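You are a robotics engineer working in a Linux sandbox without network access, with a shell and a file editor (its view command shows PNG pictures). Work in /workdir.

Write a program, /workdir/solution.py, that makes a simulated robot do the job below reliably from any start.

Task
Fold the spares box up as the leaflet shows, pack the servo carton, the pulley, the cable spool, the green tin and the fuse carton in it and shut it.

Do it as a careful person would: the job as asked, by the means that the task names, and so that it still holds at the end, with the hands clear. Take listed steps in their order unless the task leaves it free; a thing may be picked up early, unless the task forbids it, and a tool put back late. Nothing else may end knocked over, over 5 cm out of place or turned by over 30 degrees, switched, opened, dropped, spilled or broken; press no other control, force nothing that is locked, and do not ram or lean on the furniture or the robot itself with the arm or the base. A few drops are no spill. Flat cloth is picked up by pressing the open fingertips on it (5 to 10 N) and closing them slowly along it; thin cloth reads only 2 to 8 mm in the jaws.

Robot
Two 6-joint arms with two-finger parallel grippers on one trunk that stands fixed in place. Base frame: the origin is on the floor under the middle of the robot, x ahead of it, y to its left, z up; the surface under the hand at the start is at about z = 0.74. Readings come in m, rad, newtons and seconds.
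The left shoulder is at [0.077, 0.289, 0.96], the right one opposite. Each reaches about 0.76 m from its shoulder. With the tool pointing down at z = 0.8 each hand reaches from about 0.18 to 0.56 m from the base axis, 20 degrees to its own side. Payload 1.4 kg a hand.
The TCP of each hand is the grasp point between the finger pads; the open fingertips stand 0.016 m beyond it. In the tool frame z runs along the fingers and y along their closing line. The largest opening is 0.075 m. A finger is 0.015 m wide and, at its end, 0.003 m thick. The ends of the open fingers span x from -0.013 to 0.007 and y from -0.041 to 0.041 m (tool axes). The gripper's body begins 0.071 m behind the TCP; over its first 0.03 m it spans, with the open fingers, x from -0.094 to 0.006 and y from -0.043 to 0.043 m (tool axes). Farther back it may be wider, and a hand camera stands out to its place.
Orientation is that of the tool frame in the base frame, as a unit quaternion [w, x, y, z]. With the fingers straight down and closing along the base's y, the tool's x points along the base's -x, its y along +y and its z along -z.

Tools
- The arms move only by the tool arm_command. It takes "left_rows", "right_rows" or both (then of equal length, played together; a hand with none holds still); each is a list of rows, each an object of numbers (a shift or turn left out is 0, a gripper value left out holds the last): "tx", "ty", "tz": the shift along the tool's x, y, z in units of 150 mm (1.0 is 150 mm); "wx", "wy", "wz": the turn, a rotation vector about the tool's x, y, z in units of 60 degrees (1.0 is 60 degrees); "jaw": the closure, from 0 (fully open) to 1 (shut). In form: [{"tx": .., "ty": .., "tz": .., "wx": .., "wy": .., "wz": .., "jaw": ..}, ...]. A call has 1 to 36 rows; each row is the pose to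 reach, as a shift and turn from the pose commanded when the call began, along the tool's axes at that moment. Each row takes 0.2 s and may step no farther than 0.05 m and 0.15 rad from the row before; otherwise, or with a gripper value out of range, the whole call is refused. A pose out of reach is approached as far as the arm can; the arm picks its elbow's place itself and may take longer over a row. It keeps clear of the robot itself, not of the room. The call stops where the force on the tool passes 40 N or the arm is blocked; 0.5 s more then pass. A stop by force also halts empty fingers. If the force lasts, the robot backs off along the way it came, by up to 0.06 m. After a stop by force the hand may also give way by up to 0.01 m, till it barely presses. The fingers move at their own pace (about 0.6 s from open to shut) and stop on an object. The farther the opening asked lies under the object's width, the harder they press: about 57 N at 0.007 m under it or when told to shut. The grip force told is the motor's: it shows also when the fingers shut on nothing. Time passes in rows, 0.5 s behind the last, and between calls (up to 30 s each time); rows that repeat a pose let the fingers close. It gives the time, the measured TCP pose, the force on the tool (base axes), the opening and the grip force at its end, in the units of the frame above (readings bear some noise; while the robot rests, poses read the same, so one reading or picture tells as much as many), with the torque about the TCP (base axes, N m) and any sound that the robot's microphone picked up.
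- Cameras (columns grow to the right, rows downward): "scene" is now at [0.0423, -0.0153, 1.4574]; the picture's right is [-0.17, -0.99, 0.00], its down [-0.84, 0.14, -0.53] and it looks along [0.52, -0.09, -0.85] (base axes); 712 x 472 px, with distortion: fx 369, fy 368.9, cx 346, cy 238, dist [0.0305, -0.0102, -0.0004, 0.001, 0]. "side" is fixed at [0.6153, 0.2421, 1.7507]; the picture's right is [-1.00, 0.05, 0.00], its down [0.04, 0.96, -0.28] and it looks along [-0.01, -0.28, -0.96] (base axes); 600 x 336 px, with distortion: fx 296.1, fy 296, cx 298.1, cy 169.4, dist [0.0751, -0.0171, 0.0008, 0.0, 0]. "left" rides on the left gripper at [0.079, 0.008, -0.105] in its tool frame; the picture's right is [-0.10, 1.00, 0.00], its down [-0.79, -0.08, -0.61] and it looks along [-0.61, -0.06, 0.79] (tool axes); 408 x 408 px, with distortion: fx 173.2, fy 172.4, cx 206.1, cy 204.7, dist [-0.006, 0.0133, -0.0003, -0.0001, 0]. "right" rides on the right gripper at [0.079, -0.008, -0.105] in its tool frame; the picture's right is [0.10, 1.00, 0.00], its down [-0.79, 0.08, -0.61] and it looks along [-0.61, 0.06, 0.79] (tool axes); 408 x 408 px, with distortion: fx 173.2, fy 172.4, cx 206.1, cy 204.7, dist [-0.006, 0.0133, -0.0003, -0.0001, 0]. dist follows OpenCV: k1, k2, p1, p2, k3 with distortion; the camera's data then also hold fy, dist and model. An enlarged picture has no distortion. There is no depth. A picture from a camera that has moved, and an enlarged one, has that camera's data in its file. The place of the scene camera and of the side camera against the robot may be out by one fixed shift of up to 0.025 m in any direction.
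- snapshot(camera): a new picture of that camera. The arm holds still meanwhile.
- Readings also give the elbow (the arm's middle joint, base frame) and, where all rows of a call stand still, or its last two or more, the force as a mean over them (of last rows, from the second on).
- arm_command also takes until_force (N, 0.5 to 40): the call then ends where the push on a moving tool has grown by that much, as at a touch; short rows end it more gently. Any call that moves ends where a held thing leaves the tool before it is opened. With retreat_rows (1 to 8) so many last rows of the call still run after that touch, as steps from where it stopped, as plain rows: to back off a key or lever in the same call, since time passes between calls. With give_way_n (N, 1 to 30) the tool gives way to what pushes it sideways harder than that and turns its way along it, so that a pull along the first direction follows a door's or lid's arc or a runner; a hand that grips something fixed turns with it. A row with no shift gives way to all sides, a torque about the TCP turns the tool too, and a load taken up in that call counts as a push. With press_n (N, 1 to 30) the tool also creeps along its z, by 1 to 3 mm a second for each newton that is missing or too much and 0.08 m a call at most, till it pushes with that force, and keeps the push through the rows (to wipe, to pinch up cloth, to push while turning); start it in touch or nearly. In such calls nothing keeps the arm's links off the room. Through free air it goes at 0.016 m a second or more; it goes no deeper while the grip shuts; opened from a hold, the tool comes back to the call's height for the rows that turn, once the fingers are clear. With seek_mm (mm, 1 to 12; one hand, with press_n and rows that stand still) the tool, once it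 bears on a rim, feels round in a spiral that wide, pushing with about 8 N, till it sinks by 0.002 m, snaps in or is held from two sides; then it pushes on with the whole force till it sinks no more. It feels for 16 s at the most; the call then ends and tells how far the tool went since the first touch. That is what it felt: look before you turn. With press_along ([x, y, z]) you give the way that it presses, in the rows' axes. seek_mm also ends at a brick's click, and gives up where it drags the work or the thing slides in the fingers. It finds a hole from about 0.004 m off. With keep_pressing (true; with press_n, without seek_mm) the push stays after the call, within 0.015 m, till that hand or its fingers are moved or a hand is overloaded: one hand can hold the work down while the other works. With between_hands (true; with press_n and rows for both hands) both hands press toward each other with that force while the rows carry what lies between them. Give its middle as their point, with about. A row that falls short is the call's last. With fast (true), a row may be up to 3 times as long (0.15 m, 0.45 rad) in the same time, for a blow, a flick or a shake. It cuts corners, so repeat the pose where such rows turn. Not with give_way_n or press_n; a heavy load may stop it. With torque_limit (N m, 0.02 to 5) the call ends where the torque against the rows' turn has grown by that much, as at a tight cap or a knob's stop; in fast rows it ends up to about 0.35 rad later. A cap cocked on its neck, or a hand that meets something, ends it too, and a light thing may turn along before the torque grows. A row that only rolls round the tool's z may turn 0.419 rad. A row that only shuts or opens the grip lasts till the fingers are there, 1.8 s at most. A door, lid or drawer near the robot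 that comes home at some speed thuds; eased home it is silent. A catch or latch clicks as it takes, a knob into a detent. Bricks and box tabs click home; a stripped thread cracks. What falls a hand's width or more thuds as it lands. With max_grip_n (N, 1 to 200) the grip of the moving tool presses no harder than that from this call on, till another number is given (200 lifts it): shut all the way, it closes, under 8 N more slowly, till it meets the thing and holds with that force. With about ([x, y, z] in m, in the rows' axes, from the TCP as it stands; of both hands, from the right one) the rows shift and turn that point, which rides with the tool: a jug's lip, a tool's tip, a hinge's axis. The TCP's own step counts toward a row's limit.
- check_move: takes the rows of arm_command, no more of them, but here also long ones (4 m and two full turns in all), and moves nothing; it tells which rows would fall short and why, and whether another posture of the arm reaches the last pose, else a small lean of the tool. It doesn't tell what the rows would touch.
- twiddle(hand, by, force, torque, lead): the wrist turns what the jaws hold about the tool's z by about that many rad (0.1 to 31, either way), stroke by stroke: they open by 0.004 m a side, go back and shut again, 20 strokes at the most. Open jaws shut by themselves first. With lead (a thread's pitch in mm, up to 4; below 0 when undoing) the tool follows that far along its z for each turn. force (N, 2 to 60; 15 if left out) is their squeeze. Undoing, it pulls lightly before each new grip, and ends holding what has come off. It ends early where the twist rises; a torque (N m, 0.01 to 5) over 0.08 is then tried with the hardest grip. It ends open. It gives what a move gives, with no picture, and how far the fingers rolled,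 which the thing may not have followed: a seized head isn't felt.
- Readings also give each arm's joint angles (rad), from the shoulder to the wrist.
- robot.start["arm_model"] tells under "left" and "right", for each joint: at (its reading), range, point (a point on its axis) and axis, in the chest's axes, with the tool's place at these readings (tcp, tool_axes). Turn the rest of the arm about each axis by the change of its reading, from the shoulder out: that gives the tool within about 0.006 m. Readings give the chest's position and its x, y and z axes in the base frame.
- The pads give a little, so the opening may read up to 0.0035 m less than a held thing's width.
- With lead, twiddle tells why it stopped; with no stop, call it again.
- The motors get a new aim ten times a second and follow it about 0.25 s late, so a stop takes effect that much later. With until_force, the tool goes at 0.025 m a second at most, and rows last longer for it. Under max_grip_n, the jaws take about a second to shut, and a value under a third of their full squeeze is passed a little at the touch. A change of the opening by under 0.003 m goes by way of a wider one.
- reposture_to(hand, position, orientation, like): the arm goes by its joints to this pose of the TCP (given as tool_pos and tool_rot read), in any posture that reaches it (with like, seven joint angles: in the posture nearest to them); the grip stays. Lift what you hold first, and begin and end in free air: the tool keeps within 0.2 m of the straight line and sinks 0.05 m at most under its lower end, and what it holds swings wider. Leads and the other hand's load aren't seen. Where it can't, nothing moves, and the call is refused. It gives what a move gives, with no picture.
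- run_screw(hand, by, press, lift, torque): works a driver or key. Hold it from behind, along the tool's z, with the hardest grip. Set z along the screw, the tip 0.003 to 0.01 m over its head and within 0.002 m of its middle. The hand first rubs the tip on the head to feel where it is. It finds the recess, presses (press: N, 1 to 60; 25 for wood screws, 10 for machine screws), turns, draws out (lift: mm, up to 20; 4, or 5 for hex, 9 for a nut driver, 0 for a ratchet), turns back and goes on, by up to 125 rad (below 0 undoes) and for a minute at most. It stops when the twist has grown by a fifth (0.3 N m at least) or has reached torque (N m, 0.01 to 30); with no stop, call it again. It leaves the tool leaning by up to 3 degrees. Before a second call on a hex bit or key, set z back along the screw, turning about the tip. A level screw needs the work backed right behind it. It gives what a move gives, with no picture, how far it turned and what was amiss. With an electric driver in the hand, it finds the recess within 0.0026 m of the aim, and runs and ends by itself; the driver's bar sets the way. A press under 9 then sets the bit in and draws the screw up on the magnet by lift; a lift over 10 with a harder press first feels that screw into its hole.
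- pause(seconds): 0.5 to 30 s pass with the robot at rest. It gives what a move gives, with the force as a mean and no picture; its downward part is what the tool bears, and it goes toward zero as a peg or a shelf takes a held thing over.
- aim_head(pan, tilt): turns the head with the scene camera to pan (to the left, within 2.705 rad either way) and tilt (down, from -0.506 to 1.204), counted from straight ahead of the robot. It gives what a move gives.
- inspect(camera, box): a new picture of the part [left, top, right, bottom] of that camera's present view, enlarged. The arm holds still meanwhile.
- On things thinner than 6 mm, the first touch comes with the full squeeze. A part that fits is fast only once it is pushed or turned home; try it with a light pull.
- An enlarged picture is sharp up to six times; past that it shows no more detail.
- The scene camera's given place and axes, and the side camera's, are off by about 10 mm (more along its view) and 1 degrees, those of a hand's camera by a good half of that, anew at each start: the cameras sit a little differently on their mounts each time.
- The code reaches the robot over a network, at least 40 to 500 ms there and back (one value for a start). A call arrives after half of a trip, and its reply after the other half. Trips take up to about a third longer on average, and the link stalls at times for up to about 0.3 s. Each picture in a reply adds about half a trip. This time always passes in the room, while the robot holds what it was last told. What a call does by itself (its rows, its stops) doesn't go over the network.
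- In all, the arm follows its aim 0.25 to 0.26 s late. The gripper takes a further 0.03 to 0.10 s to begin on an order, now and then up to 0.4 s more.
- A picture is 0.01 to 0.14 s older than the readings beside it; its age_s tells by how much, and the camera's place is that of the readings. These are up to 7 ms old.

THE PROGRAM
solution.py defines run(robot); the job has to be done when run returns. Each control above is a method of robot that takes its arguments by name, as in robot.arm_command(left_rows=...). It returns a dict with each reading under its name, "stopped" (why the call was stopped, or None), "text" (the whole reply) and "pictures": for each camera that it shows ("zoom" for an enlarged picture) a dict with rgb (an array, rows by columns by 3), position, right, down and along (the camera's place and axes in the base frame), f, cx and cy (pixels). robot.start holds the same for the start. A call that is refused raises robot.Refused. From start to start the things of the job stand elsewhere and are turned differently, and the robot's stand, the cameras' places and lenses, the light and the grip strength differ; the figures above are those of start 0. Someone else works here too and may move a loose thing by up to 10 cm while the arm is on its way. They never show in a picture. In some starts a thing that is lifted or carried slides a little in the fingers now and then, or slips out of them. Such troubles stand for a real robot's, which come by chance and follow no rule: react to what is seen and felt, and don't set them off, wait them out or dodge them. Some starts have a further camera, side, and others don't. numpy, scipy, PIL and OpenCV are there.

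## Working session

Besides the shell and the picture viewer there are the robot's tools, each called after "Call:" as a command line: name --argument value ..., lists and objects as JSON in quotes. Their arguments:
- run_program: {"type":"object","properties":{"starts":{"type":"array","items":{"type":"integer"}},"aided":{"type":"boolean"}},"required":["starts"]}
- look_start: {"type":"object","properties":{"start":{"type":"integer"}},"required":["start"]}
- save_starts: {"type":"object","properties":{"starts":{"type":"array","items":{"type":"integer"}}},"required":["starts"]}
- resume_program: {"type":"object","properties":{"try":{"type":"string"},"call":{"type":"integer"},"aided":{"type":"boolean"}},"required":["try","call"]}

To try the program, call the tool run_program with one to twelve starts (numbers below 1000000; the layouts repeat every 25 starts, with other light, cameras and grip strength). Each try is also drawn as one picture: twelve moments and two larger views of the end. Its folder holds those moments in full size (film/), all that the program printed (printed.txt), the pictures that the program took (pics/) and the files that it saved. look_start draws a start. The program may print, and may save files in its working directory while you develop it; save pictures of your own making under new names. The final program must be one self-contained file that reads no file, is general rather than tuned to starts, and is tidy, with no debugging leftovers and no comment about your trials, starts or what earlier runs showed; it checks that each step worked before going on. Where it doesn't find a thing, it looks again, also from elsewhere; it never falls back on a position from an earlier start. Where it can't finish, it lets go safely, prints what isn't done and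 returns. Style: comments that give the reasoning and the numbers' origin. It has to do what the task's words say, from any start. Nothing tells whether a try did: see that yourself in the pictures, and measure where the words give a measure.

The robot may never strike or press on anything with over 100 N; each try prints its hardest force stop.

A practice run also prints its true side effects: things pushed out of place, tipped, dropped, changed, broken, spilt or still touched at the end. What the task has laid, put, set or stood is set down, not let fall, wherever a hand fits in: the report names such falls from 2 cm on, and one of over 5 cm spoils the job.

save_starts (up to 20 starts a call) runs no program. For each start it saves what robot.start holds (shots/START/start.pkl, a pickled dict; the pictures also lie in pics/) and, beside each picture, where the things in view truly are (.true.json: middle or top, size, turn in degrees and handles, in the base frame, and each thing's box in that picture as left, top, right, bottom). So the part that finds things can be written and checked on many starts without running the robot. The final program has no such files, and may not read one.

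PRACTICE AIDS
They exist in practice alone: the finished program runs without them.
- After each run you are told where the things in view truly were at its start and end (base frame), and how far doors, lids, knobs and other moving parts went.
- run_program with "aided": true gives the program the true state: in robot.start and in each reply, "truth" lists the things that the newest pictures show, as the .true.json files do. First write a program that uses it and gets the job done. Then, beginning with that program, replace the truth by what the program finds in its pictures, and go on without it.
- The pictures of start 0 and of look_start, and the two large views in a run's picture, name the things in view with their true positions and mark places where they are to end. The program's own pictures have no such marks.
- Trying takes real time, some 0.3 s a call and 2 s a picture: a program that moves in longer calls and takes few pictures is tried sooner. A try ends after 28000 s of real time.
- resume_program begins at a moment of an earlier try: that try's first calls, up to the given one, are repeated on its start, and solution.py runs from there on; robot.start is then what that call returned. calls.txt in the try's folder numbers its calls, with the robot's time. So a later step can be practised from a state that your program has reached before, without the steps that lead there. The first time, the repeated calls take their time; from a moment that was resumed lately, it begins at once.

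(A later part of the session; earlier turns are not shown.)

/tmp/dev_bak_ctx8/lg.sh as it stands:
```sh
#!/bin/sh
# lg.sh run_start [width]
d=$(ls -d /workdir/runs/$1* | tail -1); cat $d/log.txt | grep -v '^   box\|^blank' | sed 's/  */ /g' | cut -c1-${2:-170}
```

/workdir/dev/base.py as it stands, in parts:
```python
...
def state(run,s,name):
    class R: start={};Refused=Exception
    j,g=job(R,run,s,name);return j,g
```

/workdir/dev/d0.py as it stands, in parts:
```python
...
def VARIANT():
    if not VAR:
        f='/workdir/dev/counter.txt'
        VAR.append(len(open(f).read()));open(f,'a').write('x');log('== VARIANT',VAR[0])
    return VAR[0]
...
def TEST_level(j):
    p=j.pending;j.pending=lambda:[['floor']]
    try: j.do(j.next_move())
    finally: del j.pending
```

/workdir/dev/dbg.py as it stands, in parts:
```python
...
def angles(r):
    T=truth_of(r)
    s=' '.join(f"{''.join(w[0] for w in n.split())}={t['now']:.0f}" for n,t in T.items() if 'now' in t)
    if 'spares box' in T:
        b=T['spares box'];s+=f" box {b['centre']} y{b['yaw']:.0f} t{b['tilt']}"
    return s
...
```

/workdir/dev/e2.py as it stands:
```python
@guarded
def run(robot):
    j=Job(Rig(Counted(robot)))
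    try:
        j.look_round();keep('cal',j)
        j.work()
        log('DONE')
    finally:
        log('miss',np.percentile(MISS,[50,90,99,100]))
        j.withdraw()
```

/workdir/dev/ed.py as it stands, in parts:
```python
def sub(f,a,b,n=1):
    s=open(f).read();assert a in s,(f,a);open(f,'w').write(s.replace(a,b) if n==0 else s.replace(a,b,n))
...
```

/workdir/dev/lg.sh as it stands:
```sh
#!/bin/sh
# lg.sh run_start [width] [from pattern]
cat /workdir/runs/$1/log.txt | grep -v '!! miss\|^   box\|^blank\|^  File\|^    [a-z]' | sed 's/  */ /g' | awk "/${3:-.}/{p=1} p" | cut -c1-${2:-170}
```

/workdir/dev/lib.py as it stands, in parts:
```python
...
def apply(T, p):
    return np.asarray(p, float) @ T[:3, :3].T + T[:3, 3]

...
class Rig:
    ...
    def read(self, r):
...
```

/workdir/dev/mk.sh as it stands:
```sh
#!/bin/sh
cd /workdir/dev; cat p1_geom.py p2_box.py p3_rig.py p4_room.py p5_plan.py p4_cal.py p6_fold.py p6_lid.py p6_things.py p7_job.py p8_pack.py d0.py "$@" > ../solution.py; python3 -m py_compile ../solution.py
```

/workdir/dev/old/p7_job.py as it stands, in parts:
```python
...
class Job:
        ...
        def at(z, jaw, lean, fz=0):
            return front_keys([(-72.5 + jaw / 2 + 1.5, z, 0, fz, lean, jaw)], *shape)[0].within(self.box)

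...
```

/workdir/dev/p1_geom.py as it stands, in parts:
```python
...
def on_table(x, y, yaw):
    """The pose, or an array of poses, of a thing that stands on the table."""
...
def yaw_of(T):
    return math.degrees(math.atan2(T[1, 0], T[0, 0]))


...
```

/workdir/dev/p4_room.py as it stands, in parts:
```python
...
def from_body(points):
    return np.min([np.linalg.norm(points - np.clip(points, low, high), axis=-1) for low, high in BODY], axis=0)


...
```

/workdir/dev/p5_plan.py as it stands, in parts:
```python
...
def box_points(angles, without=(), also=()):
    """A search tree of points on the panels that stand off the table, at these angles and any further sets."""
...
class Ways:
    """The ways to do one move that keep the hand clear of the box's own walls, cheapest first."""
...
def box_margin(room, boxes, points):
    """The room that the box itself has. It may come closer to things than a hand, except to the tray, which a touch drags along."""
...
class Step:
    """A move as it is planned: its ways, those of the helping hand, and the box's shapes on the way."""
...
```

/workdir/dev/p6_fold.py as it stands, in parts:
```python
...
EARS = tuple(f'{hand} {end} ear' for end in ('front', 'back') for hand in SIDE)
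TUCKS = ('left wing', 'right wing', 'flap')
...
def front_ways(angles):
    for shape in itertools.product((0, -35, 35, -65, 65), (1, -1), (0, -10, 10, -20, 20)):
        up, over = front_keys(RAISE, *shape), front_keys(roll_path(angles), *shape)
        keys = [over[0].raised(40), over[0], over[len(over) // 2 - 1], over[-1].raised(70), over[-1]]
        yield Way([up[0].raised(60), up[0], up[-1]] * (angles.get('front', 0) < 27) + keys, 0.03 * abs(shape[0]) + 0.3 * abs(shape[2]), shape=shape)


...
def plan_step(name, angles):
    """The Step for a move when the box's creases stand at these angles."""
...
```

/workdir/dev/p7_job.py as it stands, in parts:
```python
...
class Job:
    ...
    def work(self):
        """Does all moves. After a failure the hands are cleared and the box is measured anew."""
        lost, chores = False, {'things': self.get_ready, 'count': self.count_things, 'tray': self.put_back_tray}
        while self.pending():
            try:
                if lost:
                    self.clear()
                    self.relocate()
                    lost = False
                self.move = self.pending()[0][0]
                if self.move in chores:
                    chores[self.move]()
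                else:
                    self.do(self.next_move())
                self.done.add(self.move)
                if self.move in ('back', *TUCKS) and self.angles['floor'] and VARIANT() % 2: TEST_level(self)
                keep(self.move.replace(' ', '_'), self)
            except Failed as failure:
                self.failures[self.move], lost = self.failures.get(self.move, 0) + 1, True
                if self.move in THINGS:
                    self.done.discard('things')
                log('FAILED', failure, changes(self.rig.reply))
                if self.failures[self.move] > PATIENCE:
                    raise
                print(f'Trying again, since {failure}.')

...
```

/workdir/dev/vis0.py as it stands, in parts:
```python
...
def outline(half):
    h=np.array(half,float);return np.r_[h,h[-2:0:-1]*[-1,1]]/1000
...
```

View /workdir/dev/a.png

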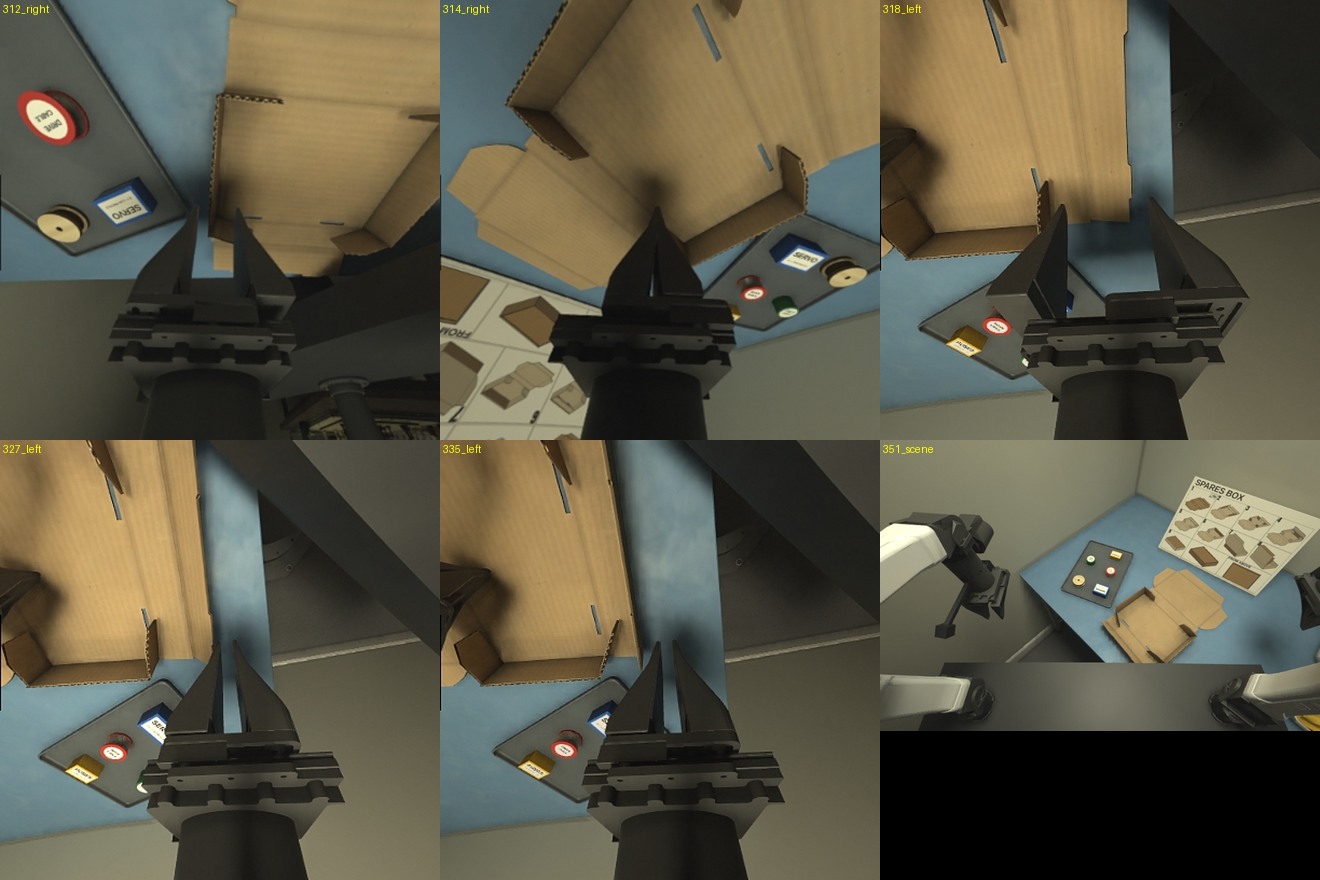

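```bash
cd /workdir/dev; sed -n '211,300p' p6_fold.py; grep -n 'class Step' -A42 p5_plan.py; grep -n 'def box_margin' -A28 p4_room.py; grep -n -i 'trunk\|plate' p*.py
```

```text
def tips(pitches, *options):
    """Ways to grip a side wall with the floor at the first of some angles, and to take it through the rest."""
    for (k, turns), (G, pitch, y) in itertools.product(enumerate(options), wall_grips(SIDES, pitches)):
        keys = [tipping(G, deg).with_jaw(30) for deg in turns]
        yield Way([keys[0].raised(70), *keys, keys[-1].raised(70)], 4 * k + 0.05 * abs(pitch - max(turns) / 2) + 0.03 * abs(y), G=G, turns=turns)


# The lid's crease springs back with about 1.2 N at its front edge, and only the flap's friction on the inner wall
# holds it down. So the flap is left springy, and has to be bent in as the lid comes down. That takes both hands.
# The rear hand is open: its front finger swings the lid over, and then its other finger backs the back wall.
# The front hand is shut: it first keeps the box from sliding, and then pushes the flap in with its side.

def poise(lid):
    """The lid's angle to aim at for bending the flap in, given the angle at which it rests.

    Beyond 75 degrees the flap's edge no longer clears the front wall, and under 67 it jams on the finger.
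    A lid that has been bent before is softer, and comes down 4 degrees further than it is aimed.
    """
    return 70 if lid < 20 else 66


def swing_rows(back, lid):
    """The rear hand's path till the lid is poised; the wings then keep the back wall up.

    A row tells how far from its crease the lid is pushed, the angles of back wall and lid, and the force (y, z).
    The finger slides towards the hinge as it goes, so that its friction keeps the box from tipping.
    """
    if lid < 20:
        rises = [back + lid] + [rise for rise in (45, 60, 74, 88, 102, 116, 130) if rise > back + lid + 5]
        rows = [(np.interp(rise, [60, 88, 116], [129, 88, 74]), min(rise, 90), max(rise - 90, 0),
                 -2 * sin(rise) * (rise > rises[0]), min(0, 2.5 * cos(rise))) for rise in rises] + [(52, 90, 60, -2.5, -2.5)]
    else:
        # A lid that has been bent before gives way as readily as the back wall, and beyond 60 degrees its
        # wings would land on the ears. So it is pushed close to its crease till the back wall stands.
        bends = np.minimum(lid + np.array([4, 9, 12, 16]), max(lid, poise(lid)))
        rows = [(24, back, lid, 0, 0), (22, back / 2 + 45, bends[0], -1.5, 0), (20, 90, bends[1], -3, -1),
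                (34, 90, max(bends[2], 54), -3, -2), (52, 90, max(bends[3], 60), -2.5, -2.5)]
    return rows + [corner_row(poise(lid), 2.5, 2.5)]


def corner_row(lid, push, press):
    """The rear hand astride the hinge, with one finger on the lid and one against the back wall."""
    return None, 90, lid, -push, -press


def rear_key(R, reach, back, lid, fy, fz):
    side = np.sign(R[1, 1])
    # The hand opens as far as it can with its lower finger 9 mm off the table when the lid is shut.
    opening = min(75, -39 * side / R[2, 1])
    nose = NOSE[NOSE[:, 2] >= -16]
    first, second = (np.c_[nose[:, 0], s * (np.maximum(s * nose[:, 1], 0) + opening / 2), nose[:, 2]] for s in (-side, side))
    L = panel_poses({'back': back, 'lid': lid})['lid']
    lead = first @ R.T @ L[:3, 2]
    touch = np.average(first, axis=0, weights=np.exp(lead - lead.max()))
    spot = apply(L, [0, PANELS['lid'][1][1] + (reach or 0) - touch[2], 0])
    if reach is None:
        spot += L[:3, 1] * (HALF_D + CARD / 2 - spot[1] - ((second[:8] - touch) @ R[1]).min()) / L[1, 1]
    return Key(pose((spot - R @ touch) * [0, 1, 1], R), opening, [0, fy, fz], at=spot * [0, 1, 1])


def overhang(R, way):
    """How much further the shut fingers' side that faces this way along y reaches for each mm above their end."""
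    ahead = way * NOSE @ R[1]
    return (ahead[NOSE[:, 2] == -20].max() - ahead[:8].max()) / 20


def turns_of_hand(*degrees):
    for (deg, direction), roll in itertools.product(leans(*degrees), range(0, 360, 15)):
        yield deg, leant(direction, deg) @ axes(-UP, [cos(roll), sin(roll), 0])


def rear_ways(angles):
    rows, standing = swing_rows(angles['back'], angles.get('lid', 0)), box_points(angles)
    for deg, R in turns_of_hand(22, 29, 36, 44):
        across = R[:, 1] * np.sign(R[1, 1])
        # A finger that overhangs would press the open lid down.
        if across[2] < -0.33 and across[1] * min(75, -39 / across[2]) > 45 and overhang(R, -1) < 0.05:
            keys = [rear_key(R, *row) for row in (rows[0], rows[2], rows[-4], corner_row(78, 6, 9), corner_row(91, 0, 7))]
            start = Key(pose(12 * EY) @ keys[0].T, keys[0].jaw)
            if (standing.query(hand_balls(np.array([start.T, start.raised(50).T]), start.jaw))[0] - HAND_BALLS[:, 3]).min() > 0:
                yield Way([start.raised(50), *keys, keys[-1].raised(60)], 0.05 * deg + 6 * abs(across[0]) + (68 - across[1] * keys[-1].jaw) / 8, R=R)


def front_key(R, y, z, push=0.0):
    """The front hand with its fingers' end reaching to y and down to z."""
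    end = NOSE[:8] @ R.T
    return Key(pose([0, y - end[:, 1].max(), z - end[:, 2].min()], R), 0, push * EY)

286:class Step:
287-    """A move as it is planned: its ways, those of the helping hand, and the box's shapes on the way."""
288-
289-    def __init__(self, ways, *shapes, helps=()):
290-        self.ways, self.helps, self.points = ways, helps, outline(*shapes)
291-
292-    def choose(self, rig, room, box):
293-        margin = box_margin(room, box, self.points)
294-        choice = choose(rig, room, box, self.ways, self.helps) if margin > 0 else None
295-        if choice:
296-            choice.score -= (AMPLE - margin) / 3
297-        return choice
298-
299-    def hopes(self, rig, room, boxes):
300-        """What the score can be at best at each box pose, from the joints' ranges alone."""
301-        margin, hopes = box_margin(room, boxes, self.points), np.full(len(boxes), -np.inf)
302-        fits = margin > 0
303-        for hand in SIDE if fits.any() else ():
304-            scores = self.ways.scores(rig[hand].model, None, boxes[fits])
305-            for task in self.helps:
306-                scores = np.minimum(scores, task.scores(rig[other(hand)].model, None, boxes[fits]))
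307-            hopes[fits] = np.maximum(hopes[fits], scores)
308-        return hopes - (AMPLE - margin) / 3
309-
310-
311-class Slides:
312-    """The shortest slides from a box pose to all PLACES. Ten degrees count as 30 mm, and tight spots many times over."""
313-
314-    def __init__(self, rig, room, box, angles, grips):
315-        self.start, self.places = np.array([*box[:2, 3], yaw_of(box)]), PLACES.reshape(-1, 3)
316-        # The lid's corners move by nearly 60 mm from one yaw to the next, so each place stands for its whole sweep.
317-        swept = np.concatenate([outline(angles) @ rot(UP, deg) for deg in (-3.3, 0, 3.3)])
318-        margin = box_margin(room, on_table(*self.places.T), swept)
319-        free = margin > -10
320-        reach = np.max([grips.scores(arm.model, room, on_table(*self.places[free].T)) for arm in rig.arms.values()], axis=0)
321-        margin[free] = np.clip(reach + 4, -30, margin[free])
322-        off = self.places - self.start
323-        first = np.argmin(np.linalg.norm(np.c_[off[:, :2], 3 * wrap(off[:, 2])], axis=1) - margin / 2)
324-        weight = np.where(margin >= min(3, margin[first]), 1 + np.exp((18 - margin) / 4), np.inf)
325-        index, edges = np.arange(len(margin)).reshape(PLACES.shape[:3]), []
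326-        padded = np.pad(index, ((1, 1), (1, 1), (0, 0)), mode='edge')
327-        for i, j, k in itertools.product((-1, 0, 1), repeat=3):
328-            a, b = index.ravel(), np.roll(padded, (i, j, k), (0, 1, 2))[1:-1, 1:-1].ravel()
p4_room.py:8:# The robot's shoulder plate, its trunk and the arms' feet, as lowest and highest corners. They are as
```

```bash
cd /workdir/dev; sed -n '1,30p' p4_room.py; grep -n 'def plan_step' -B14 -A40 p6_fold.py; grep -n 'def box_margin' -B14 -A22 p*.py | cut -d- -f3- ; grep -n 'def distance' -A16 p4_room.py | tail -22; grep -n 'def travel' -B48 -A32 p5_plan.py | cut -d- -f2-
```

```text
# ---------------------------------------------------------------- the room
# Maps of the table top have 5 mm cells, with x down the rows and y along the columns.

CELL, MAP_CORNER = 5.0, np.array([-100.0, -800.0])
CELLS = MAP_CORNER + CELL * np.stack(np.mgrid[:240, :320], -1)
TRAY, TRAY_FLOOR, TRAY_RIM = np.array([220.0, 300.0]), 4.0, 12.0
# The robot's shoulder plate, its trunk and the arms' feet, as lowest and highest corners. They are as
# large as check_move takes them to be.
BODY = np.array([[[-100.0, -440, 785], [168, 440, 895]], [[-100, -120, 0], [110, 120, 1500]],
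                 [[-100, 235, 850], [130, 350, 1030]], [[-100, -350, 850], [130, -235, 1030]]])


def from_body(points):
    return np.min([np.linalg.norm(points - np.clip(points, low, high), axis=-1) for low, high in BODY], axis=0)


def at_height(xy, z=TABLE_Z):
    return np.concatenate([xy, np.full(np.shape(xy)[:-1] + (1,), z)], -1)


def on_map(values, points):
    return sample(values, ((points[..., :2] - MAP_CORNER) / CELL)[..., ::-1])


def from_above(picture, camera, image, xy=CELLS, z=TABLE_Z):
    """An image of this picture's size, redrawn for places on a level plane; 0 where they are out of view."""
    X = apply(inverse(camera), at_height(xy, z))
    uv = np.where(X[..., 2:] > 1, picture.pixels(X), -9).astype('f4')
    return cv2.remap(image, uv[..., 0], uv[..., 1], cv2.INTER_LINEAR)
307-def pushers(path):
308-    """The flap's edge slides down an upright finger, but would jam on one that slopes away from it."""
309-    for deg, R in turns_of_hand(9, 17, 25, 33):
310-        stop = stop_key(R)
311-        if abs(overhang(R, 1)) < 0.11 and (path.query(hand_balls(stop.T, 0))[0] - HAND_BALLS[:, 3]).min() > 0:
312-            yield Way([stop.raised(80), stop, front_key(R, -97, 56), front_key(R, -61, 54, 6)], 0.05 * deg + 20 * abs(overhang(R, 1)), R=R)
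313-
314-
315-# The angles that each move is expected to leave; those of exactly 90 degrees are held by the tabs.
316-LEAVES = {**{name: {name: 80} for name in SIDES}, **{name: {name: 88} for name in EARS}, **{name: {name: 95} for name in TUCKS[:2]},
317-          'flap': {'flap': 56}, 'top': {'top': 25}, 'front': dict.fromkeys(('front', 'top', 'inner', *SIDES, *EARS[:2]), 90),
318-          'back': {'floor': 33, 'back': 0}, 'floor': {'floor': 0, 'back': 33}, 'lid': {'back': 90, 'lid': 90}}
319-
320-
321:def plan_step(name, angles):
322-    """The Step for a move when the box's creases stand at these angles."""
323-    walls, nothing = box_points(angles), box_points({})
324-    if name in SIDES:
325-        return Step(Ways(straddles(name, (0,), 24, 34, 45), box_points(angles, [name])), *[{**angles, name: a} for a in (0, 60, 120)])
326-    if name in EARS:
327-        side = PANELS[name][0]
328-        across, away = PANELS[side][2][0], PANELS[name][2][1]
329-        spots = [(-across * x, -away * y) for x, y in ((40, 30), (0, 30), (70, -10), (-40, 40))]
330-        spots += [(x, y) for x in (-60, 60) for y in (-120, 110, 200)]
331-        return Step(Ways(ear_pushes(name, angles[side]), box_points(angles, [name])), angles,
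332-                    helps=[Ways(holds(spots, [s for s in SIDES if s != side], (0, -35, 35)), walls)])
333-    if name == 'top':
334-        return Step(Ways(straddles(name, (0, -25, 25, -92, 92), 19, 37), box_points(angles, ['top', 'inner'])), angles)
335-    if name == 'front':
336-        spots = [(x, y) for y in (35, 15, 50) for x in (0, -40, 40, -75, 75)]
337-        return Step(Ways(front_ways(angles), box_points(angles, ['front', 'top', 'inner', *EARS[:2]])), angles, {**angles, 'front': 70},
338-                    helps=[Ways(holds(spots, SIDES, (35, 10)), walls), Ways(top_presses(), box_points({**angles, **LEAVES[name]}), slice(-1, None))])
339-    if name == 'back':
340-        # Under the box's own weight, the crease keeps about 0.4 of what it is given.
341-        ways = tips(range(20, 61, 8), (0, 42, 84, 44), (0, 38, 76, 40))
342-        return Step(Ways(ways, nothing), *[{**angles, 'floor': a, 'back': 0} for a in (0, 42, 84)])
343-    if name in TUCKS:
344-        alongs, bend = (0, -40, 40) if name == 'flap' else (205, 220, 190), angles['floor'] + angles['back']
345-        down, up = {**angles, 'floor': bend, 'back': 0}, {**angles, 'floor': 0, 'back': bend}
346-        ways = straddles(name, alongs, 32, 34, None if name == 'flap' else 37, headroom=1.8 * angles['back'])
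347-        return Step(Ways(ways, box_points(down, [name])), down, up)
348-    if name == 'floor':
349-        return Step(Ways(tips((0, 15, 30, 45), (angles['floor'], 0)), nothing), angles, {**angles, **LEAVES[name]})
350-    lids = [{**angles, 'back': min(rise, 90), 'lid': max(rise - 90, 0)} for rise in (70, 100, 120, 130, 140, 150)]
351-    return Step(Ways(rear_ways(angles), nothing), angles, *lids, helps=[Ways(pushers(box_points(angles, also=lids[1:])), nothing)])
# Points of the box that have to stay over the table, and by how much.
FEET, FOOTING = np.array([[0.0, 0, 0], [-90, 110, 0], [90, 110, 0], [0, 240, 0]]), np.array([40.0, -15, -15, 0])


def outline(*shapes):
    """Points on the rims of all panels, for each of these sets of angles."""
    found = []
    for angles in shapes:
        poses = panel_poses(angles)
        found += [apply(poses[name], np.concatenate([mid_plane(PANELS[name][3]), RIM[RIM_OWNER == k][::45]])) for k, name in enumerate(PANELS)]
    found = np.concatenate(found)
    return found[np.unique(np.round(found / 12), axis=0, return_index=True)[1]]


p5_plan.py:275:def box_margin(room, boxes, points):
    """The room that the box itself has. It may come closer to things than a hand, except to the tray, which a touch drags along."""
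    # In batches, since all places at once would take over 1 GB of memory.
    if boxes.size > 16 * 400:
        return np.concatenate([box_margin(room, part, points) for part in np.array_split(boxes, 2)])
    footing = (on_map(room.support, apply_each(boxes, FEET)) - FOOTING).min(-1)
    points = apply_each(boxes, points)
    gaps = np.min([space.distance(points).min(-1) for space in (room, *room.reserved)] + [block.distance(points).min(-1) - 18 for block in room.blocks], axis=0)
    return np.minimum(np.minimum(gaps + 8, footing), AMPLE)


class Step:
    """A move as it is planned: its ways, those of the helping hand, and the box's shapes on the way."""

    def __init__(self, ways, *shapes, helps=()):
        self.ways, self.helps, self.points = ways, helps, outline(*shapes)

    def choose(self, rig, room, box):
        margin = box_margin(room, box, self.points)
        choice = choose(rig, room, box, self.ways, self.helps) if margin > 0 else None
        if choice:
            choice.score -= (AMPLE - margin) / 3
        return choice
114-
115-
116-def loaded_tray(T):
117-    return Prism(T, TRAY, 30.0, 10.0)
118-
119-
120-class Room:
121-    """What stands around the work, from scene pictures of the flat blank with the arms in different places.
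122-
123-    Whatever isn't blue table or box in any of them is an obstacle. The tray with its load is low. Other
124-    things are taken to rise steeply from their outline, as the leaning leaflet does, and beyond the
125-    table's far left edges there may be a wall.
--
169:    def distance(self, points):
170-        """How far points are from the things on the table and from the robot's own body."""
171-        index = (points - [*MAP_CORNER, TABLE_Z]) / [CELL, CELL, 10.0]
172-        gaps = map_coordinates(self.field, np.moveaxis(index, -1, 0), order=1, mode='nearest')
173-        return np.min([gaps, from_body(points) - 8, *(block.distance(points) for block in self.blocks)], axis=0)
174-
175-    def margin(self, balls):
176-        """The room that an arm has; the balls stand about 8 mm proud of the parts that they cover."""
177-        return (np.minimum(balls[..., 2] - TABLE_Z, self.distance(balls)) + 8 - RADII).min(-1)
                both = np.minimum(np.minimum(left, margin[i]), apart)
                scores = np.where(both >= TIGHT, both - ways.cost[i] - task.cost, -np.inf)
                score, picked = min(score, scores.max()), picked + [task.ways[scores.argmax()]]
            if score > (best.score if best else -np.inf):
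                best = Choice(score, hand, ways.ways[i], picked)
    return best


def route(rig, room, hand, goal, jaw, walls=None):
    """Tool poses that take a hand to a goal through free air, straight in its joints or by one detour.

    walls(points) gives the distance to the box. A thing is carried low, so that it has not far to fall if it slips.
    """
    arm, partner, load = rig[hand], rig[other(hand)], rig[hand].load
    a, b = arm.model.joints_for(arm.key.T), arm.model.joints_for(goal)
    standing = arm_balls(partner.hand, partner.model.joints_for(partner.at), partner.width)

    def margin(q):
        balls, tips = arm_balls(hand, q, jaw), apply_each(chain(hand, q)[0], np.zeros((1, 3)) if load is None else load)
        room_left = np.minimum(np.minimum(room.margin(balls), between(balls, standing) - 8), 150 * arm.model.slack(q) + 10)
        tip_room = np.minimum(tips[..., 2] - TABLE_Z, room.distance(tips))
        if walls is not None:
            room_left = np.minimum(room_left, (walls(balls) + 8 - RADII).min(-1))
            tip_room = np.minimum(tip_room, walls(tips))
        return np.minimum(room_left, tip_room.min(-1) - jaw / 4 - 5 if load is None else 2 * tip_room.min(-1))

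    # Near its ends a route need have no more room than the ends themselves.
    s = np.linspace(0, 1, 13)[1:, None]
    ends = margin(np.array([a, b]))
    wanted = np.minimum(AMPLE, np.minimum(ends[0] - 2 + 3 * np.arange(24), ends[1] - 2 + 3 * np.arange(24)[::-1]))
    rng, best = np.random.default_rng(0), None
    for count, width in ((1, 0.0), (60, 0.12), (150, 0.3), (400, 0.55)):
        part = rng.uniform(0.1, 0.9, (count, 1)) if width else np.array([[0.5]])
        via = a + part * (b - a) + rng.normal(size=(count, 6)) * width * [1, 1, 1, 1, 1, 2]
        q = np.concatenate([a + s * (via - a)[:, None], via[:, None] + s * (b - via)[:, None]], 1)
        lack = np.maximum(wanted - margin(q), 0).max(1)
        length = np.linalg.norm(via - a, axis=1) + np.linalg.norm(b - via, axis=1)
        i = np.argmin(lack + length)
        if best is None or lack[i] < best[0]:
            best = lack[i], q[i]
        if best[0] < 1:
            break
    if best[0] > AMPLE - TIGHT:
        raise Failed(f'the {hand} hand has no clear way to {np.round(goal[:3, 3])}')
    steps = int(np.clip(np.abs(np.diff(best[1], axis=0)).max(1).sum() / 0.26, 1, 12))
    return list(arm.model.foot(arm.model.x) @ chain(hand, best[1][np.linspace(-1, 23, 2 * steps + 1)[1:].round().astype(int)])[0])


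239:def travel(rig, room, hand, key, walls=None):
    arm = rig[hand]
    arm.trim = np.zeros(6)
    jaw = arm.key.jaw if key.jaw is None else key.jaw
    for attempt in range(2):
        if attempt and arm.load is not None:
            break
        if attempt:
            rig.jump(hand, arm.at)
        if not rig.move(hand, *[Key(T, jaw) for T in route(rig, room, hand, key.T, max(jaw, arm.width), walls)],
                        step=40.0, turn=7.5, hold=1):
            if arm.adrift:
                rig.jump(hand, key.T)
            return
    raise Failed(f'the {hand} hand met something on its way')


# ---------------------------------------------------------------- where to put the box
# No one place on the table suits all folds, so the box is slid about between them. These are the places
# (x, y, yaw) that are considered; every second one along each axis is tried for working at.

PLACES = np.stack(np.meshgrid(np.arange(200.0, 561, 20), np.arange(-340.0, 261, 20), np.arange(-180.0, 180, 10), indexing='ij'), -1)
# Points of the box that have to stay over the table, and by how much.
FEET, FOOTING = np.array([[0.0, 0, 0], [-90, 110, 0], [90, 110, 0], [0, 240, 0]]), np.array([40.0, -15, -15, 0])


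def outline(*shapes):
    """Points on the rims of all panels, for each of these sets of angles."""
    found = []
    for angles in shapes:
        poses = panel_poses(angles)
        found += [apply(poses[name], np.concatenate([mid_plane(PANELS[name][3]), RIM[RIM_OWNER == k][::45]])) for k, name in enumerate(PANELS)]
    found = np.concatenate(found)
```

```bash
cd /workdir/dev; ./lg.sh 077_start118 140 '^== lid' | grep -v ' key \|swing\| row' | awk '/== lid right 13/{p=1} p' | head -50; grep -h 'slipped\|set down' ../runs/0[67]*/log.txt ../runs/076*/printed.txt | cut -c1-80 | sort | uniq -c; grep -h ' down at' ../runs/07*/log.txt | grep -v 'w[0-9]\.\|w[12][0-9]\.' | grep -c .;  grep -h -B0 ' down at' ../runs/07*/log.txt | sed 's/.*lag(\([^)]*\)).*w\([0-9.]*\) F.*/\1 \2/' | awk '$3<-6' | head -20
```

```text
== lid right 13 cost 1.5 [(np.float64(0.9), 0)] t 1853
shut (1 -9 3) (-3 -3 -9) (7 -7 -3) (-2 2 -10) {'back': 89, 'lid': 84, 'flap': 62}
 fit left 614 0.96 b87(0) f73(1) l85(0)
828 lower 91 0 at(46 43) lag(-2 -3 -8) F(2 12) box(-9 -22 2 0) b90.6 l82.5 hinge(55 46) f95.4 at(-87 64) tip(-89 29) r13 gap-138.8 
830 lower 91 2.5 at(46 43) lag(-2 -3 -8) F(3 12) box(-9 -22 2 0) b90.6 l82.5 hinge(55 46) f95.4 at(-87 64) tip(-89 29) r13 gap-138.9 
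832 lower 91 5 at(46 42) lag(-3 -3 -7) F(4 17) box(-9 -22 2 0) b90.6 l82.5 hinge(55 46) f95.4 at(-87 64) tip(-89 29) r15 gap-138.8 
836 left at(53 102) lag(-2 0 3) F(0 -0) box(-11 -25 2 0) b86.5 l86.0 hinge(55 46) f90.6 at(-87 65) tip(-91 30) r-54 gap-139.3 
 fit left 554 0.96 b83(1) l90(0)
FAILED the lid does not stay shut box (421 -47 741 172 0)
 fit right 468 0.97 b85(2) l88(2)
 fit right 465 0.96 b85(1) l89(1)
place (400 -140 40) (21) evals 77 cost 2431
 fit right 350 0.86 l87(3)
851 holds at(103 29 55) lag(8 1 -33) w0.1 F(1 1 17) 
853 slid 15/15 at(-32 -42 55) lag(-18 20 -33) w0.1 F(1 -2 11) box (566 -17 741 165 0) 
 fit right 0 0.0
 fit right 0 0.0
FAILED the box does not look as it should box (572 -13 741 164 0)
 fit right 309 1.0 b85(1) l94(8)
 fit right 379 0.98 b85(1)
place (400 -140 -180) (21) evals 77 cost 24786886
 fit right 247 0.82 b81(3)
870 holds at(-104 5 57) lag(-7 -5 -35) w0.0 F(-1 -1 11) box (573 -11 741 164 0) 
872 slid 21/21 at(-26 -119 22) lag(6 -2 -0) w0.0 F(-2 -1 -0) box (634 -80 741 -175 0) 
 fit right 0 0.0
 fit right 0 0.0
FAILED the box does not look as it should rs=92
 fit right 396 0.85 b84(1) l16(1)
 fit right 396 0.86 b85(1) lw109(8) l16(1)
place (360 -60 160) (21) evals 3 cost 9174956
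 fit right 155 0.52
 fit right 287 0.98 b85(1) l17(1)
892 holds at(110 30 24) lag(1 0 -2) w0.0 F(-0 -0 0) 
893 slid 14/14 at(321 -68 21) lag(-0 -2 1) w0.0 F(-2 -3 -1) 
 fit right 0 0.0
 fit right 11 0.05 b87(4) l18(5)
FAILED the box does not look as it should 
miss [ 2.8 5.3 17. 36.5]
 tray (525 230 163)
== draw left 18 (-30 -55) 4
910 rim at(43 -203 7) lag(2 0 -2) w3.7 F(0 -0 4) 
914 drawn at(43 -135 7) lag(3 0 -2) w3.7 F(-0 -2 7) 
 tray (500 175 167)
CRASH Traceback (most recent call last):
 (self.measure_shape if self.angles.get('floor') else self.refresh)(hand)
<run_path>.Failed: the box does not look as it should

      1 FAILED the cable spool slipped out of the fingers 
      1 FAILED the pulley could not be set down in the box 
      1 FAILED the servo carton slipped out of the fingers 
155
--
--
--
2 -2 -7 41.7
--
--
--
--
16 -21 -18 45.6
--
1 -1 -7 45.6
--
--
--
--
3 -1 -8 46.3
--
--
--
--
```

```bash
cd /workdir/dev; cat p6_lid.py; grep -n 'def best_place' -A42 p5_plan.py | cut -d- -f2-; grep -n '^AMPLE\|^TIGHT\|AMPLE, ' p*.py | head -3; cat base.py | tail -22
```

```text
# A lid that stands further over than this has its flap in already, and only needs pressing home.
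AJAR = 166


class LidHands:
    """The two hands at the lid. The box floats between them, so each push by one is met by the other."""

    def __init__(self, rig, box, rear, rear_turn, front_turn):
        self.rig, self.box, self.rear, self.front = rig, box, rear, other(rear)
        self.rear_turn, self.front_turn = rear_turn, front_turn

    def behind(self, row):
        return rear_key(self.rear_turn, *row).within(self.box)

    def before(self, y, z, push=0.0):
        return front_key(self.front_turn, y, z, push).within(self.box)

    def stop(self, gap=0.0, push=0.0):
        return stop_key(self.front_turn, gap, push).within(self.box)

    def both(self, *pairs, **options):
        if self.rig.play(dict(zip((self.rear, self.front), zip(*pairs))), hold=1, **options):
            raise Failed('a hand was stopped at the lid')

    def lower(self, lid, push, press):
        """Presses the lid down to an angle, harder and harder. Tells whether it got there."""
        for more in (0, 2.5, 5):
            self.both((self.behind(corner_row(lid, push, press + more)), self.rig[self.front].key), step=3)
            lidlog(self.j, self.rear, f'lower {lid} {more}')
            if self.height() < 2.5:
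                return True
        return False

    def height(self):
        """How far the lid holds the rear hand up."""
        return (self.rig[self.rear].at - self.rig[self.rear].key.T)[2, 3]

    def span(self):
        return self.box[:3, 1] @ (self.rig[self.rear].at - self.rig[self.front].at)[:3, 3]

    def sink(self, height):
        """Presses the lid down while the finger on the flap gives way. Tells whether the flap went in.

        The lid's edge swings 9 mm forwards as it comes down and would jam on a finger that stayed put. Once
        the finger is 12 mm back, the flap's edge is over the front wall and can no longer go in.
        """
        start = self.span()
        for k in range(10):
            self.both((self.behind(corner_row(84, 6, min(6.5 + 2.5 * k, 11.5))), self.before(-61 - 2.5 * k, max(height - 2 * k, 52), 6)), step=3)
            lidlog(self.j, self.rear, f'sink {k} {self.span() - start:.1f}')
            if self.height() < 4 or self.span() > start + 12:
                break
        return self.height() < 4

    def swing(self, back, lid):
        """Brings the lid over from where it rests, with its wings inside the side walls."""
        rig, rows = self.rig, swing_rows(back, lid)
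        first = self.behind(rows[0])
        start = Key(pose(12 * self.box[:3, 1]) @ first.T, first.jaw)
        self.both((start.raised(50), self.stop(12).raised(40)), (start, self.stop(12)), (start, self.stop(3)), step=12)
        rig.settle(self.rear, self.front, within=2.5)
        for row in rows:
            # The table's friction takes the first 1.5 N of the push.
            self.both((self.behind(row), self.stop(0, max(0, -row[3] - 1.5))), step=10)
            lidlog(self.j, self.rear, 'swing')
        if not self.lower(poise(lid), 2.5, 2.5):
            raise Failed("the lid's wings would not go in")

    def tuck(self, lid):
        """Bends the flap upright just over the front wall, and lowers the lid till the flap is a third of the way in."""
        rig, hold = self.rig, self.behind(corner_row(lid, 0, 2.5))
        self.both((hold, self.stop(20)))
        for height in (57, 60, 54):
            self.both((hold, self.before(-100, 36)), (hold, self.before(-100, height + 2)), step=8)
            rig.settle(self.rear, self.front)
            lidlog(self.j, self.rear, 'ready')
            # The flap's crease takes 4.5 N mm a degree, which makes 6 N at its edge once it is upright.
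            self.both(*[(self.behind(corner_row(lid, push, 2.5)), self.before(y, height, push)) for y, push in ((-85, 0), (-72, 3.5), (-61, 6))], step=4)
            rig.settle(self.rear, self.front, within=2)
            lidlog(self.j, self.rear, 'settled')
            entered = self.sink(height)
            for arm in rig.arms.values():
                arm.trim = np.zeros(6)
            self.both((self.behind(corner_row(84, 0, 5)) if entered else hold, self.before(-90, height + 2)), step=6)
            lidlog(self.j, self.rear, 'off')
            if entered:
                rig.move(self.front, self.before(-100, 110), hold=1)
                return
        raise Failed("the lid's flap would not go in")

    def back_off(self):
        """Draws the front hand out from under the flap, which it would bend straight if it rose there."""
        arm = self.rig[self.front]
        arm.trim, y = np.zeros(6), apply(inverse(self.box), arm.at[:3, 3])[1]
        self.rig.move(self.front, Key(pose(min(0, -115 - y) * self.box[:3, 1]) @ arm.at, 0), step=8, hold=1)

    def press_home(self):
        rig, home = self.rig, self.behind(corner_row(91, 0, 0))
        clear = Key(pose(10 * self.box[:3, 1]) @ home.T, home.jaw)
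        if rig[self.rear].at[2, 3] > TABLE_Z + 70:
            rig.move(self.rear, clear.raised(70), clear.raised(25), step=10)
        self.lower(91, 0, 5)
        # The longer the creases are held, the less they spring.
        rig.pause(SET)
        rig.move(self.rear, home, clear.raised(12), clear.raised(70), step=5, hold=1)
        lidlog(self.j, self.rear, 'left')
381:def best_place(rig, room, slides, steps, later, toll):
    """The path to the place that suits these steps best, and the later ones if it can, and their scores there.

    toll is what each mm of sliding takes off a place's worth.
    """
    stops, weights = slides.stops(), np.r_[[1.0] * len(steps), [0.3] * len(later)]
    scores = np.array([step.hopes(rig, room, slides.poses(stops)) for step in steps + later])
    toll, exact = toll * 300 * np.log1p(slides.cost[stops] / 300), np.zeros(scores.shape, bool)
    # The best-looking place is worked out exactly, step by step, till it stays the best.
    while len(stops):
        first = worth(scores[:len(steps)]).max(0)
        value = np.where(first > 0, 2 * first + weights @ worth(scores) - toll, -np.inf)
        i = value.argmax()
        if np.isinf(value[i]):
            break
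        todo = np.nonzero(~exact[:, i] & np.isfinite(scores[:, i]))[0]
        if not len(todo):
            log('place', ints(slides.places[stops[i]]), ints(scores[:, i]), 'evals', exact.sum(), 'cost', round(slides.cost[stops[i]]))
            return slides.path(stops[i]), scores[:len(steps), i]
        choice = (steps + later)[todo[0]].choose(rig, room, slides.poses(stops[i]))
        scores[todo[0], i], exact[todo[0], i] = choice.score if choice else -np.inf, True
    return None, np.array([-np.inf])
p5_plan.py:16:AMPLE, TIGHT = 25.0, 6.0
p5_plan.py:220:    wanted = np.minimum(AMPLE, np.minimum(ends[0] - 2 + 3 * np.arange(24), ends[1] - 2 + 3 * np.arange(24)[::-1]))
    g=Rig.__new__(Rig);g.arms={}
    for h,(dd,mo,x) in A.items():
        a=g.arms[h]=Arm.__new__(Arm);a.__dict__.update(dd);a.model=ArmModel(h,mo);a.model.x=x;k=dd['key'];a.key=Key(k[0],k[1],k[2][:3],k[2][3:]);a.load=None
    ps=[]
    for p in m['pics']: q=Picture.__new__(Picture);q.__dict__.update(p);ps.append(q)
    m['pics']=ps;m['dir']=os.path.dirname(d[-1])
    return g,m
def room_of(s,m):
    f=f'/tmp/room{s}.pkl'
    if not os.path.exists(f): pickle.dump({k:v for k,v in Room(m['pics'],m['cam'],m['B']).__dict__.items() if k not in('field','blocks')},open(f,'wb'))
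    return load_room(pickle.load(open(f,'rb')))
def draw(room,B=None,angles={}):
    h=room.height;im=np.zeros(h.shape+(3,),'u1');im[room.support>0]=(200,120,60);im[np.min([b.distance(at_height(CELLS)) for b in room.blocks]+[h*0+9],axis=0)<0]=(0,200,0);im[h>=60]=(0,0,160);im[h>=150]=(0,0,255);im[h>=999]=(255,255,255)
    if B is not None: im[shadow(pose([0,0,1e6]),B,angles)>0]=(80,160,220)
    im[CELLS[...,0]<165]//=2
    return np.ascontiguousarray(im[::-1,::-1])
def sheet(ims,cols,name='a.png'):
    while len(ims)%cols: ims.append(ims[0]*0)
    cv2.imwrite('/workdir/dev/'+name,np.vstack([np.hstack(ims[i:i+cols]) for i in range(0,len(ims),cols)]))
def state(run,s,name):
    class R: start={};Refused=Exception
    j,g=job(R,run,s,name);return j,g
```

```bash
cd /workdir/dev; grep -h ' holds at' ../runs/07*/log.txt | sed 's/.*at([-0-9]* [-0-9]* \([-0-9]*\)).* w\([0-9.]*\) F.*/\1 \2/' | awk '$1>12{print $2}' | sort -n | uniq -c | tr '\n' ';'; cat > /tmp/e.py <<'E'
from ed import *
sub('p7_job.py',"""                if self.move in ('back', *TUCKS) and self.angles['floor'] and VARIANT() % 2: TEST_level(self)
""","")
sub('p6_fold.py',"""box_points(angles, ['top', 'inner'])), angles)""","""box_points(angles, ['top', 'inner'])), angles, {**angles, 'top': 60})""")
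sub('p6_fold.py',"""        return Step(Ways(front_ways(angles), box_points(angles, ['front', 'top', 'inner', *EARS[:2]])), angles, {**angles, 'front': 70},""",
"""        # The flat card fits under the robot's shoulder plate, but would catch on it as it rises.
        rising = [{**angles, 'front': front, 'top': top} for front, top in ((15, 25), (25, 35), (45, 40), (70, 25))]
        return Step(Ways(front_ways(angles), box_points(angles, ['front', 'top', 'inner', *EARS[:2]])), angles, *rising,""")
E
PYTHONPATH=. python3 /tmp/e.py; ./mk.sh e3.py e2.py; cat > /tmp/t.py <<'E'
exec(open('/workdir/dev/base.py').read())
j,g=state(77,119,'top')
B=on_table(319,-188,-142)
for f,t in ((7,45),(7,75),(15,25),(25,35),(45,40),(70,25)):
    P=apply(B,outline({**j.angles,'front':f,'top':t}));i=from_body(P).argmin();print(f,t,P[i].round(),from_body(P).min().round())
print(box_margin(j.room,B,plan_step('front',j.angles).points))
for s in (123,48):
    j,g=state(77,s,'tray');print({k:round(v) for k,v in j.angles.items()},j.box[:2,3],yaw_of(j.box),[a.at[:3,3].round() for a in g.arms.values()])
    st=plan_step('lid',j.angles);print(box_margin(j.room,j.box,st.points),len(st.ways.ways),len(st.helps[0].ways))
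E
python3 /tmp/t.py
```

```text
      4 0.0;      2 0.1;      1 0.2;      4 1.8;     26 1.9;     30 2.0;     44 2.1;     49 2.2;     49 2.3;     23 2.4;     11 2.5;      6 2.6;7 45 [ 165. -115.  790.] 0.0
7 75 [ 158. -153.  797.] 0.0
15 25 [ 160. -109.  789.] 0.0
25 35 [ 164. -130.  805.] 0.0
45 40 [ 167. -167.  798.] 0.0
70 25 [ 174. -185.  784.] 6.0
0.0
{'left side': 90, 'right side': 90, 'right front ear': 90, 'right back ear': 89, 'left front ear': 90, 'left back ear': 90, 'top': 90, 'inner': 90, 'front': 90, 'floor': 0, 'back': 0, 'flap': 60, 'right wing': 95, 'left wing': 92} [ 330.  -183.5] 178.99534333891404 [array([513., 140., 941.]), array([ 235., -480.,  971.])]
25.0 0 74
{'left side': 90, 'right side': 90, 'right front ear': 90, 'right back ear': 88, 'left back ear': 88, 'left front ear': 90, 'top': 90, 'inner': 90, 'front': 90, 'floor': 0, 'back': 6, 'flap': 57, 'right wing': 94, 'left wing': 92} [ 323.3 -177.8] 178.84750431170093 [array([507., 135., 935.]), array([ 230., -479.,  968.])]
25.0 0 74
```

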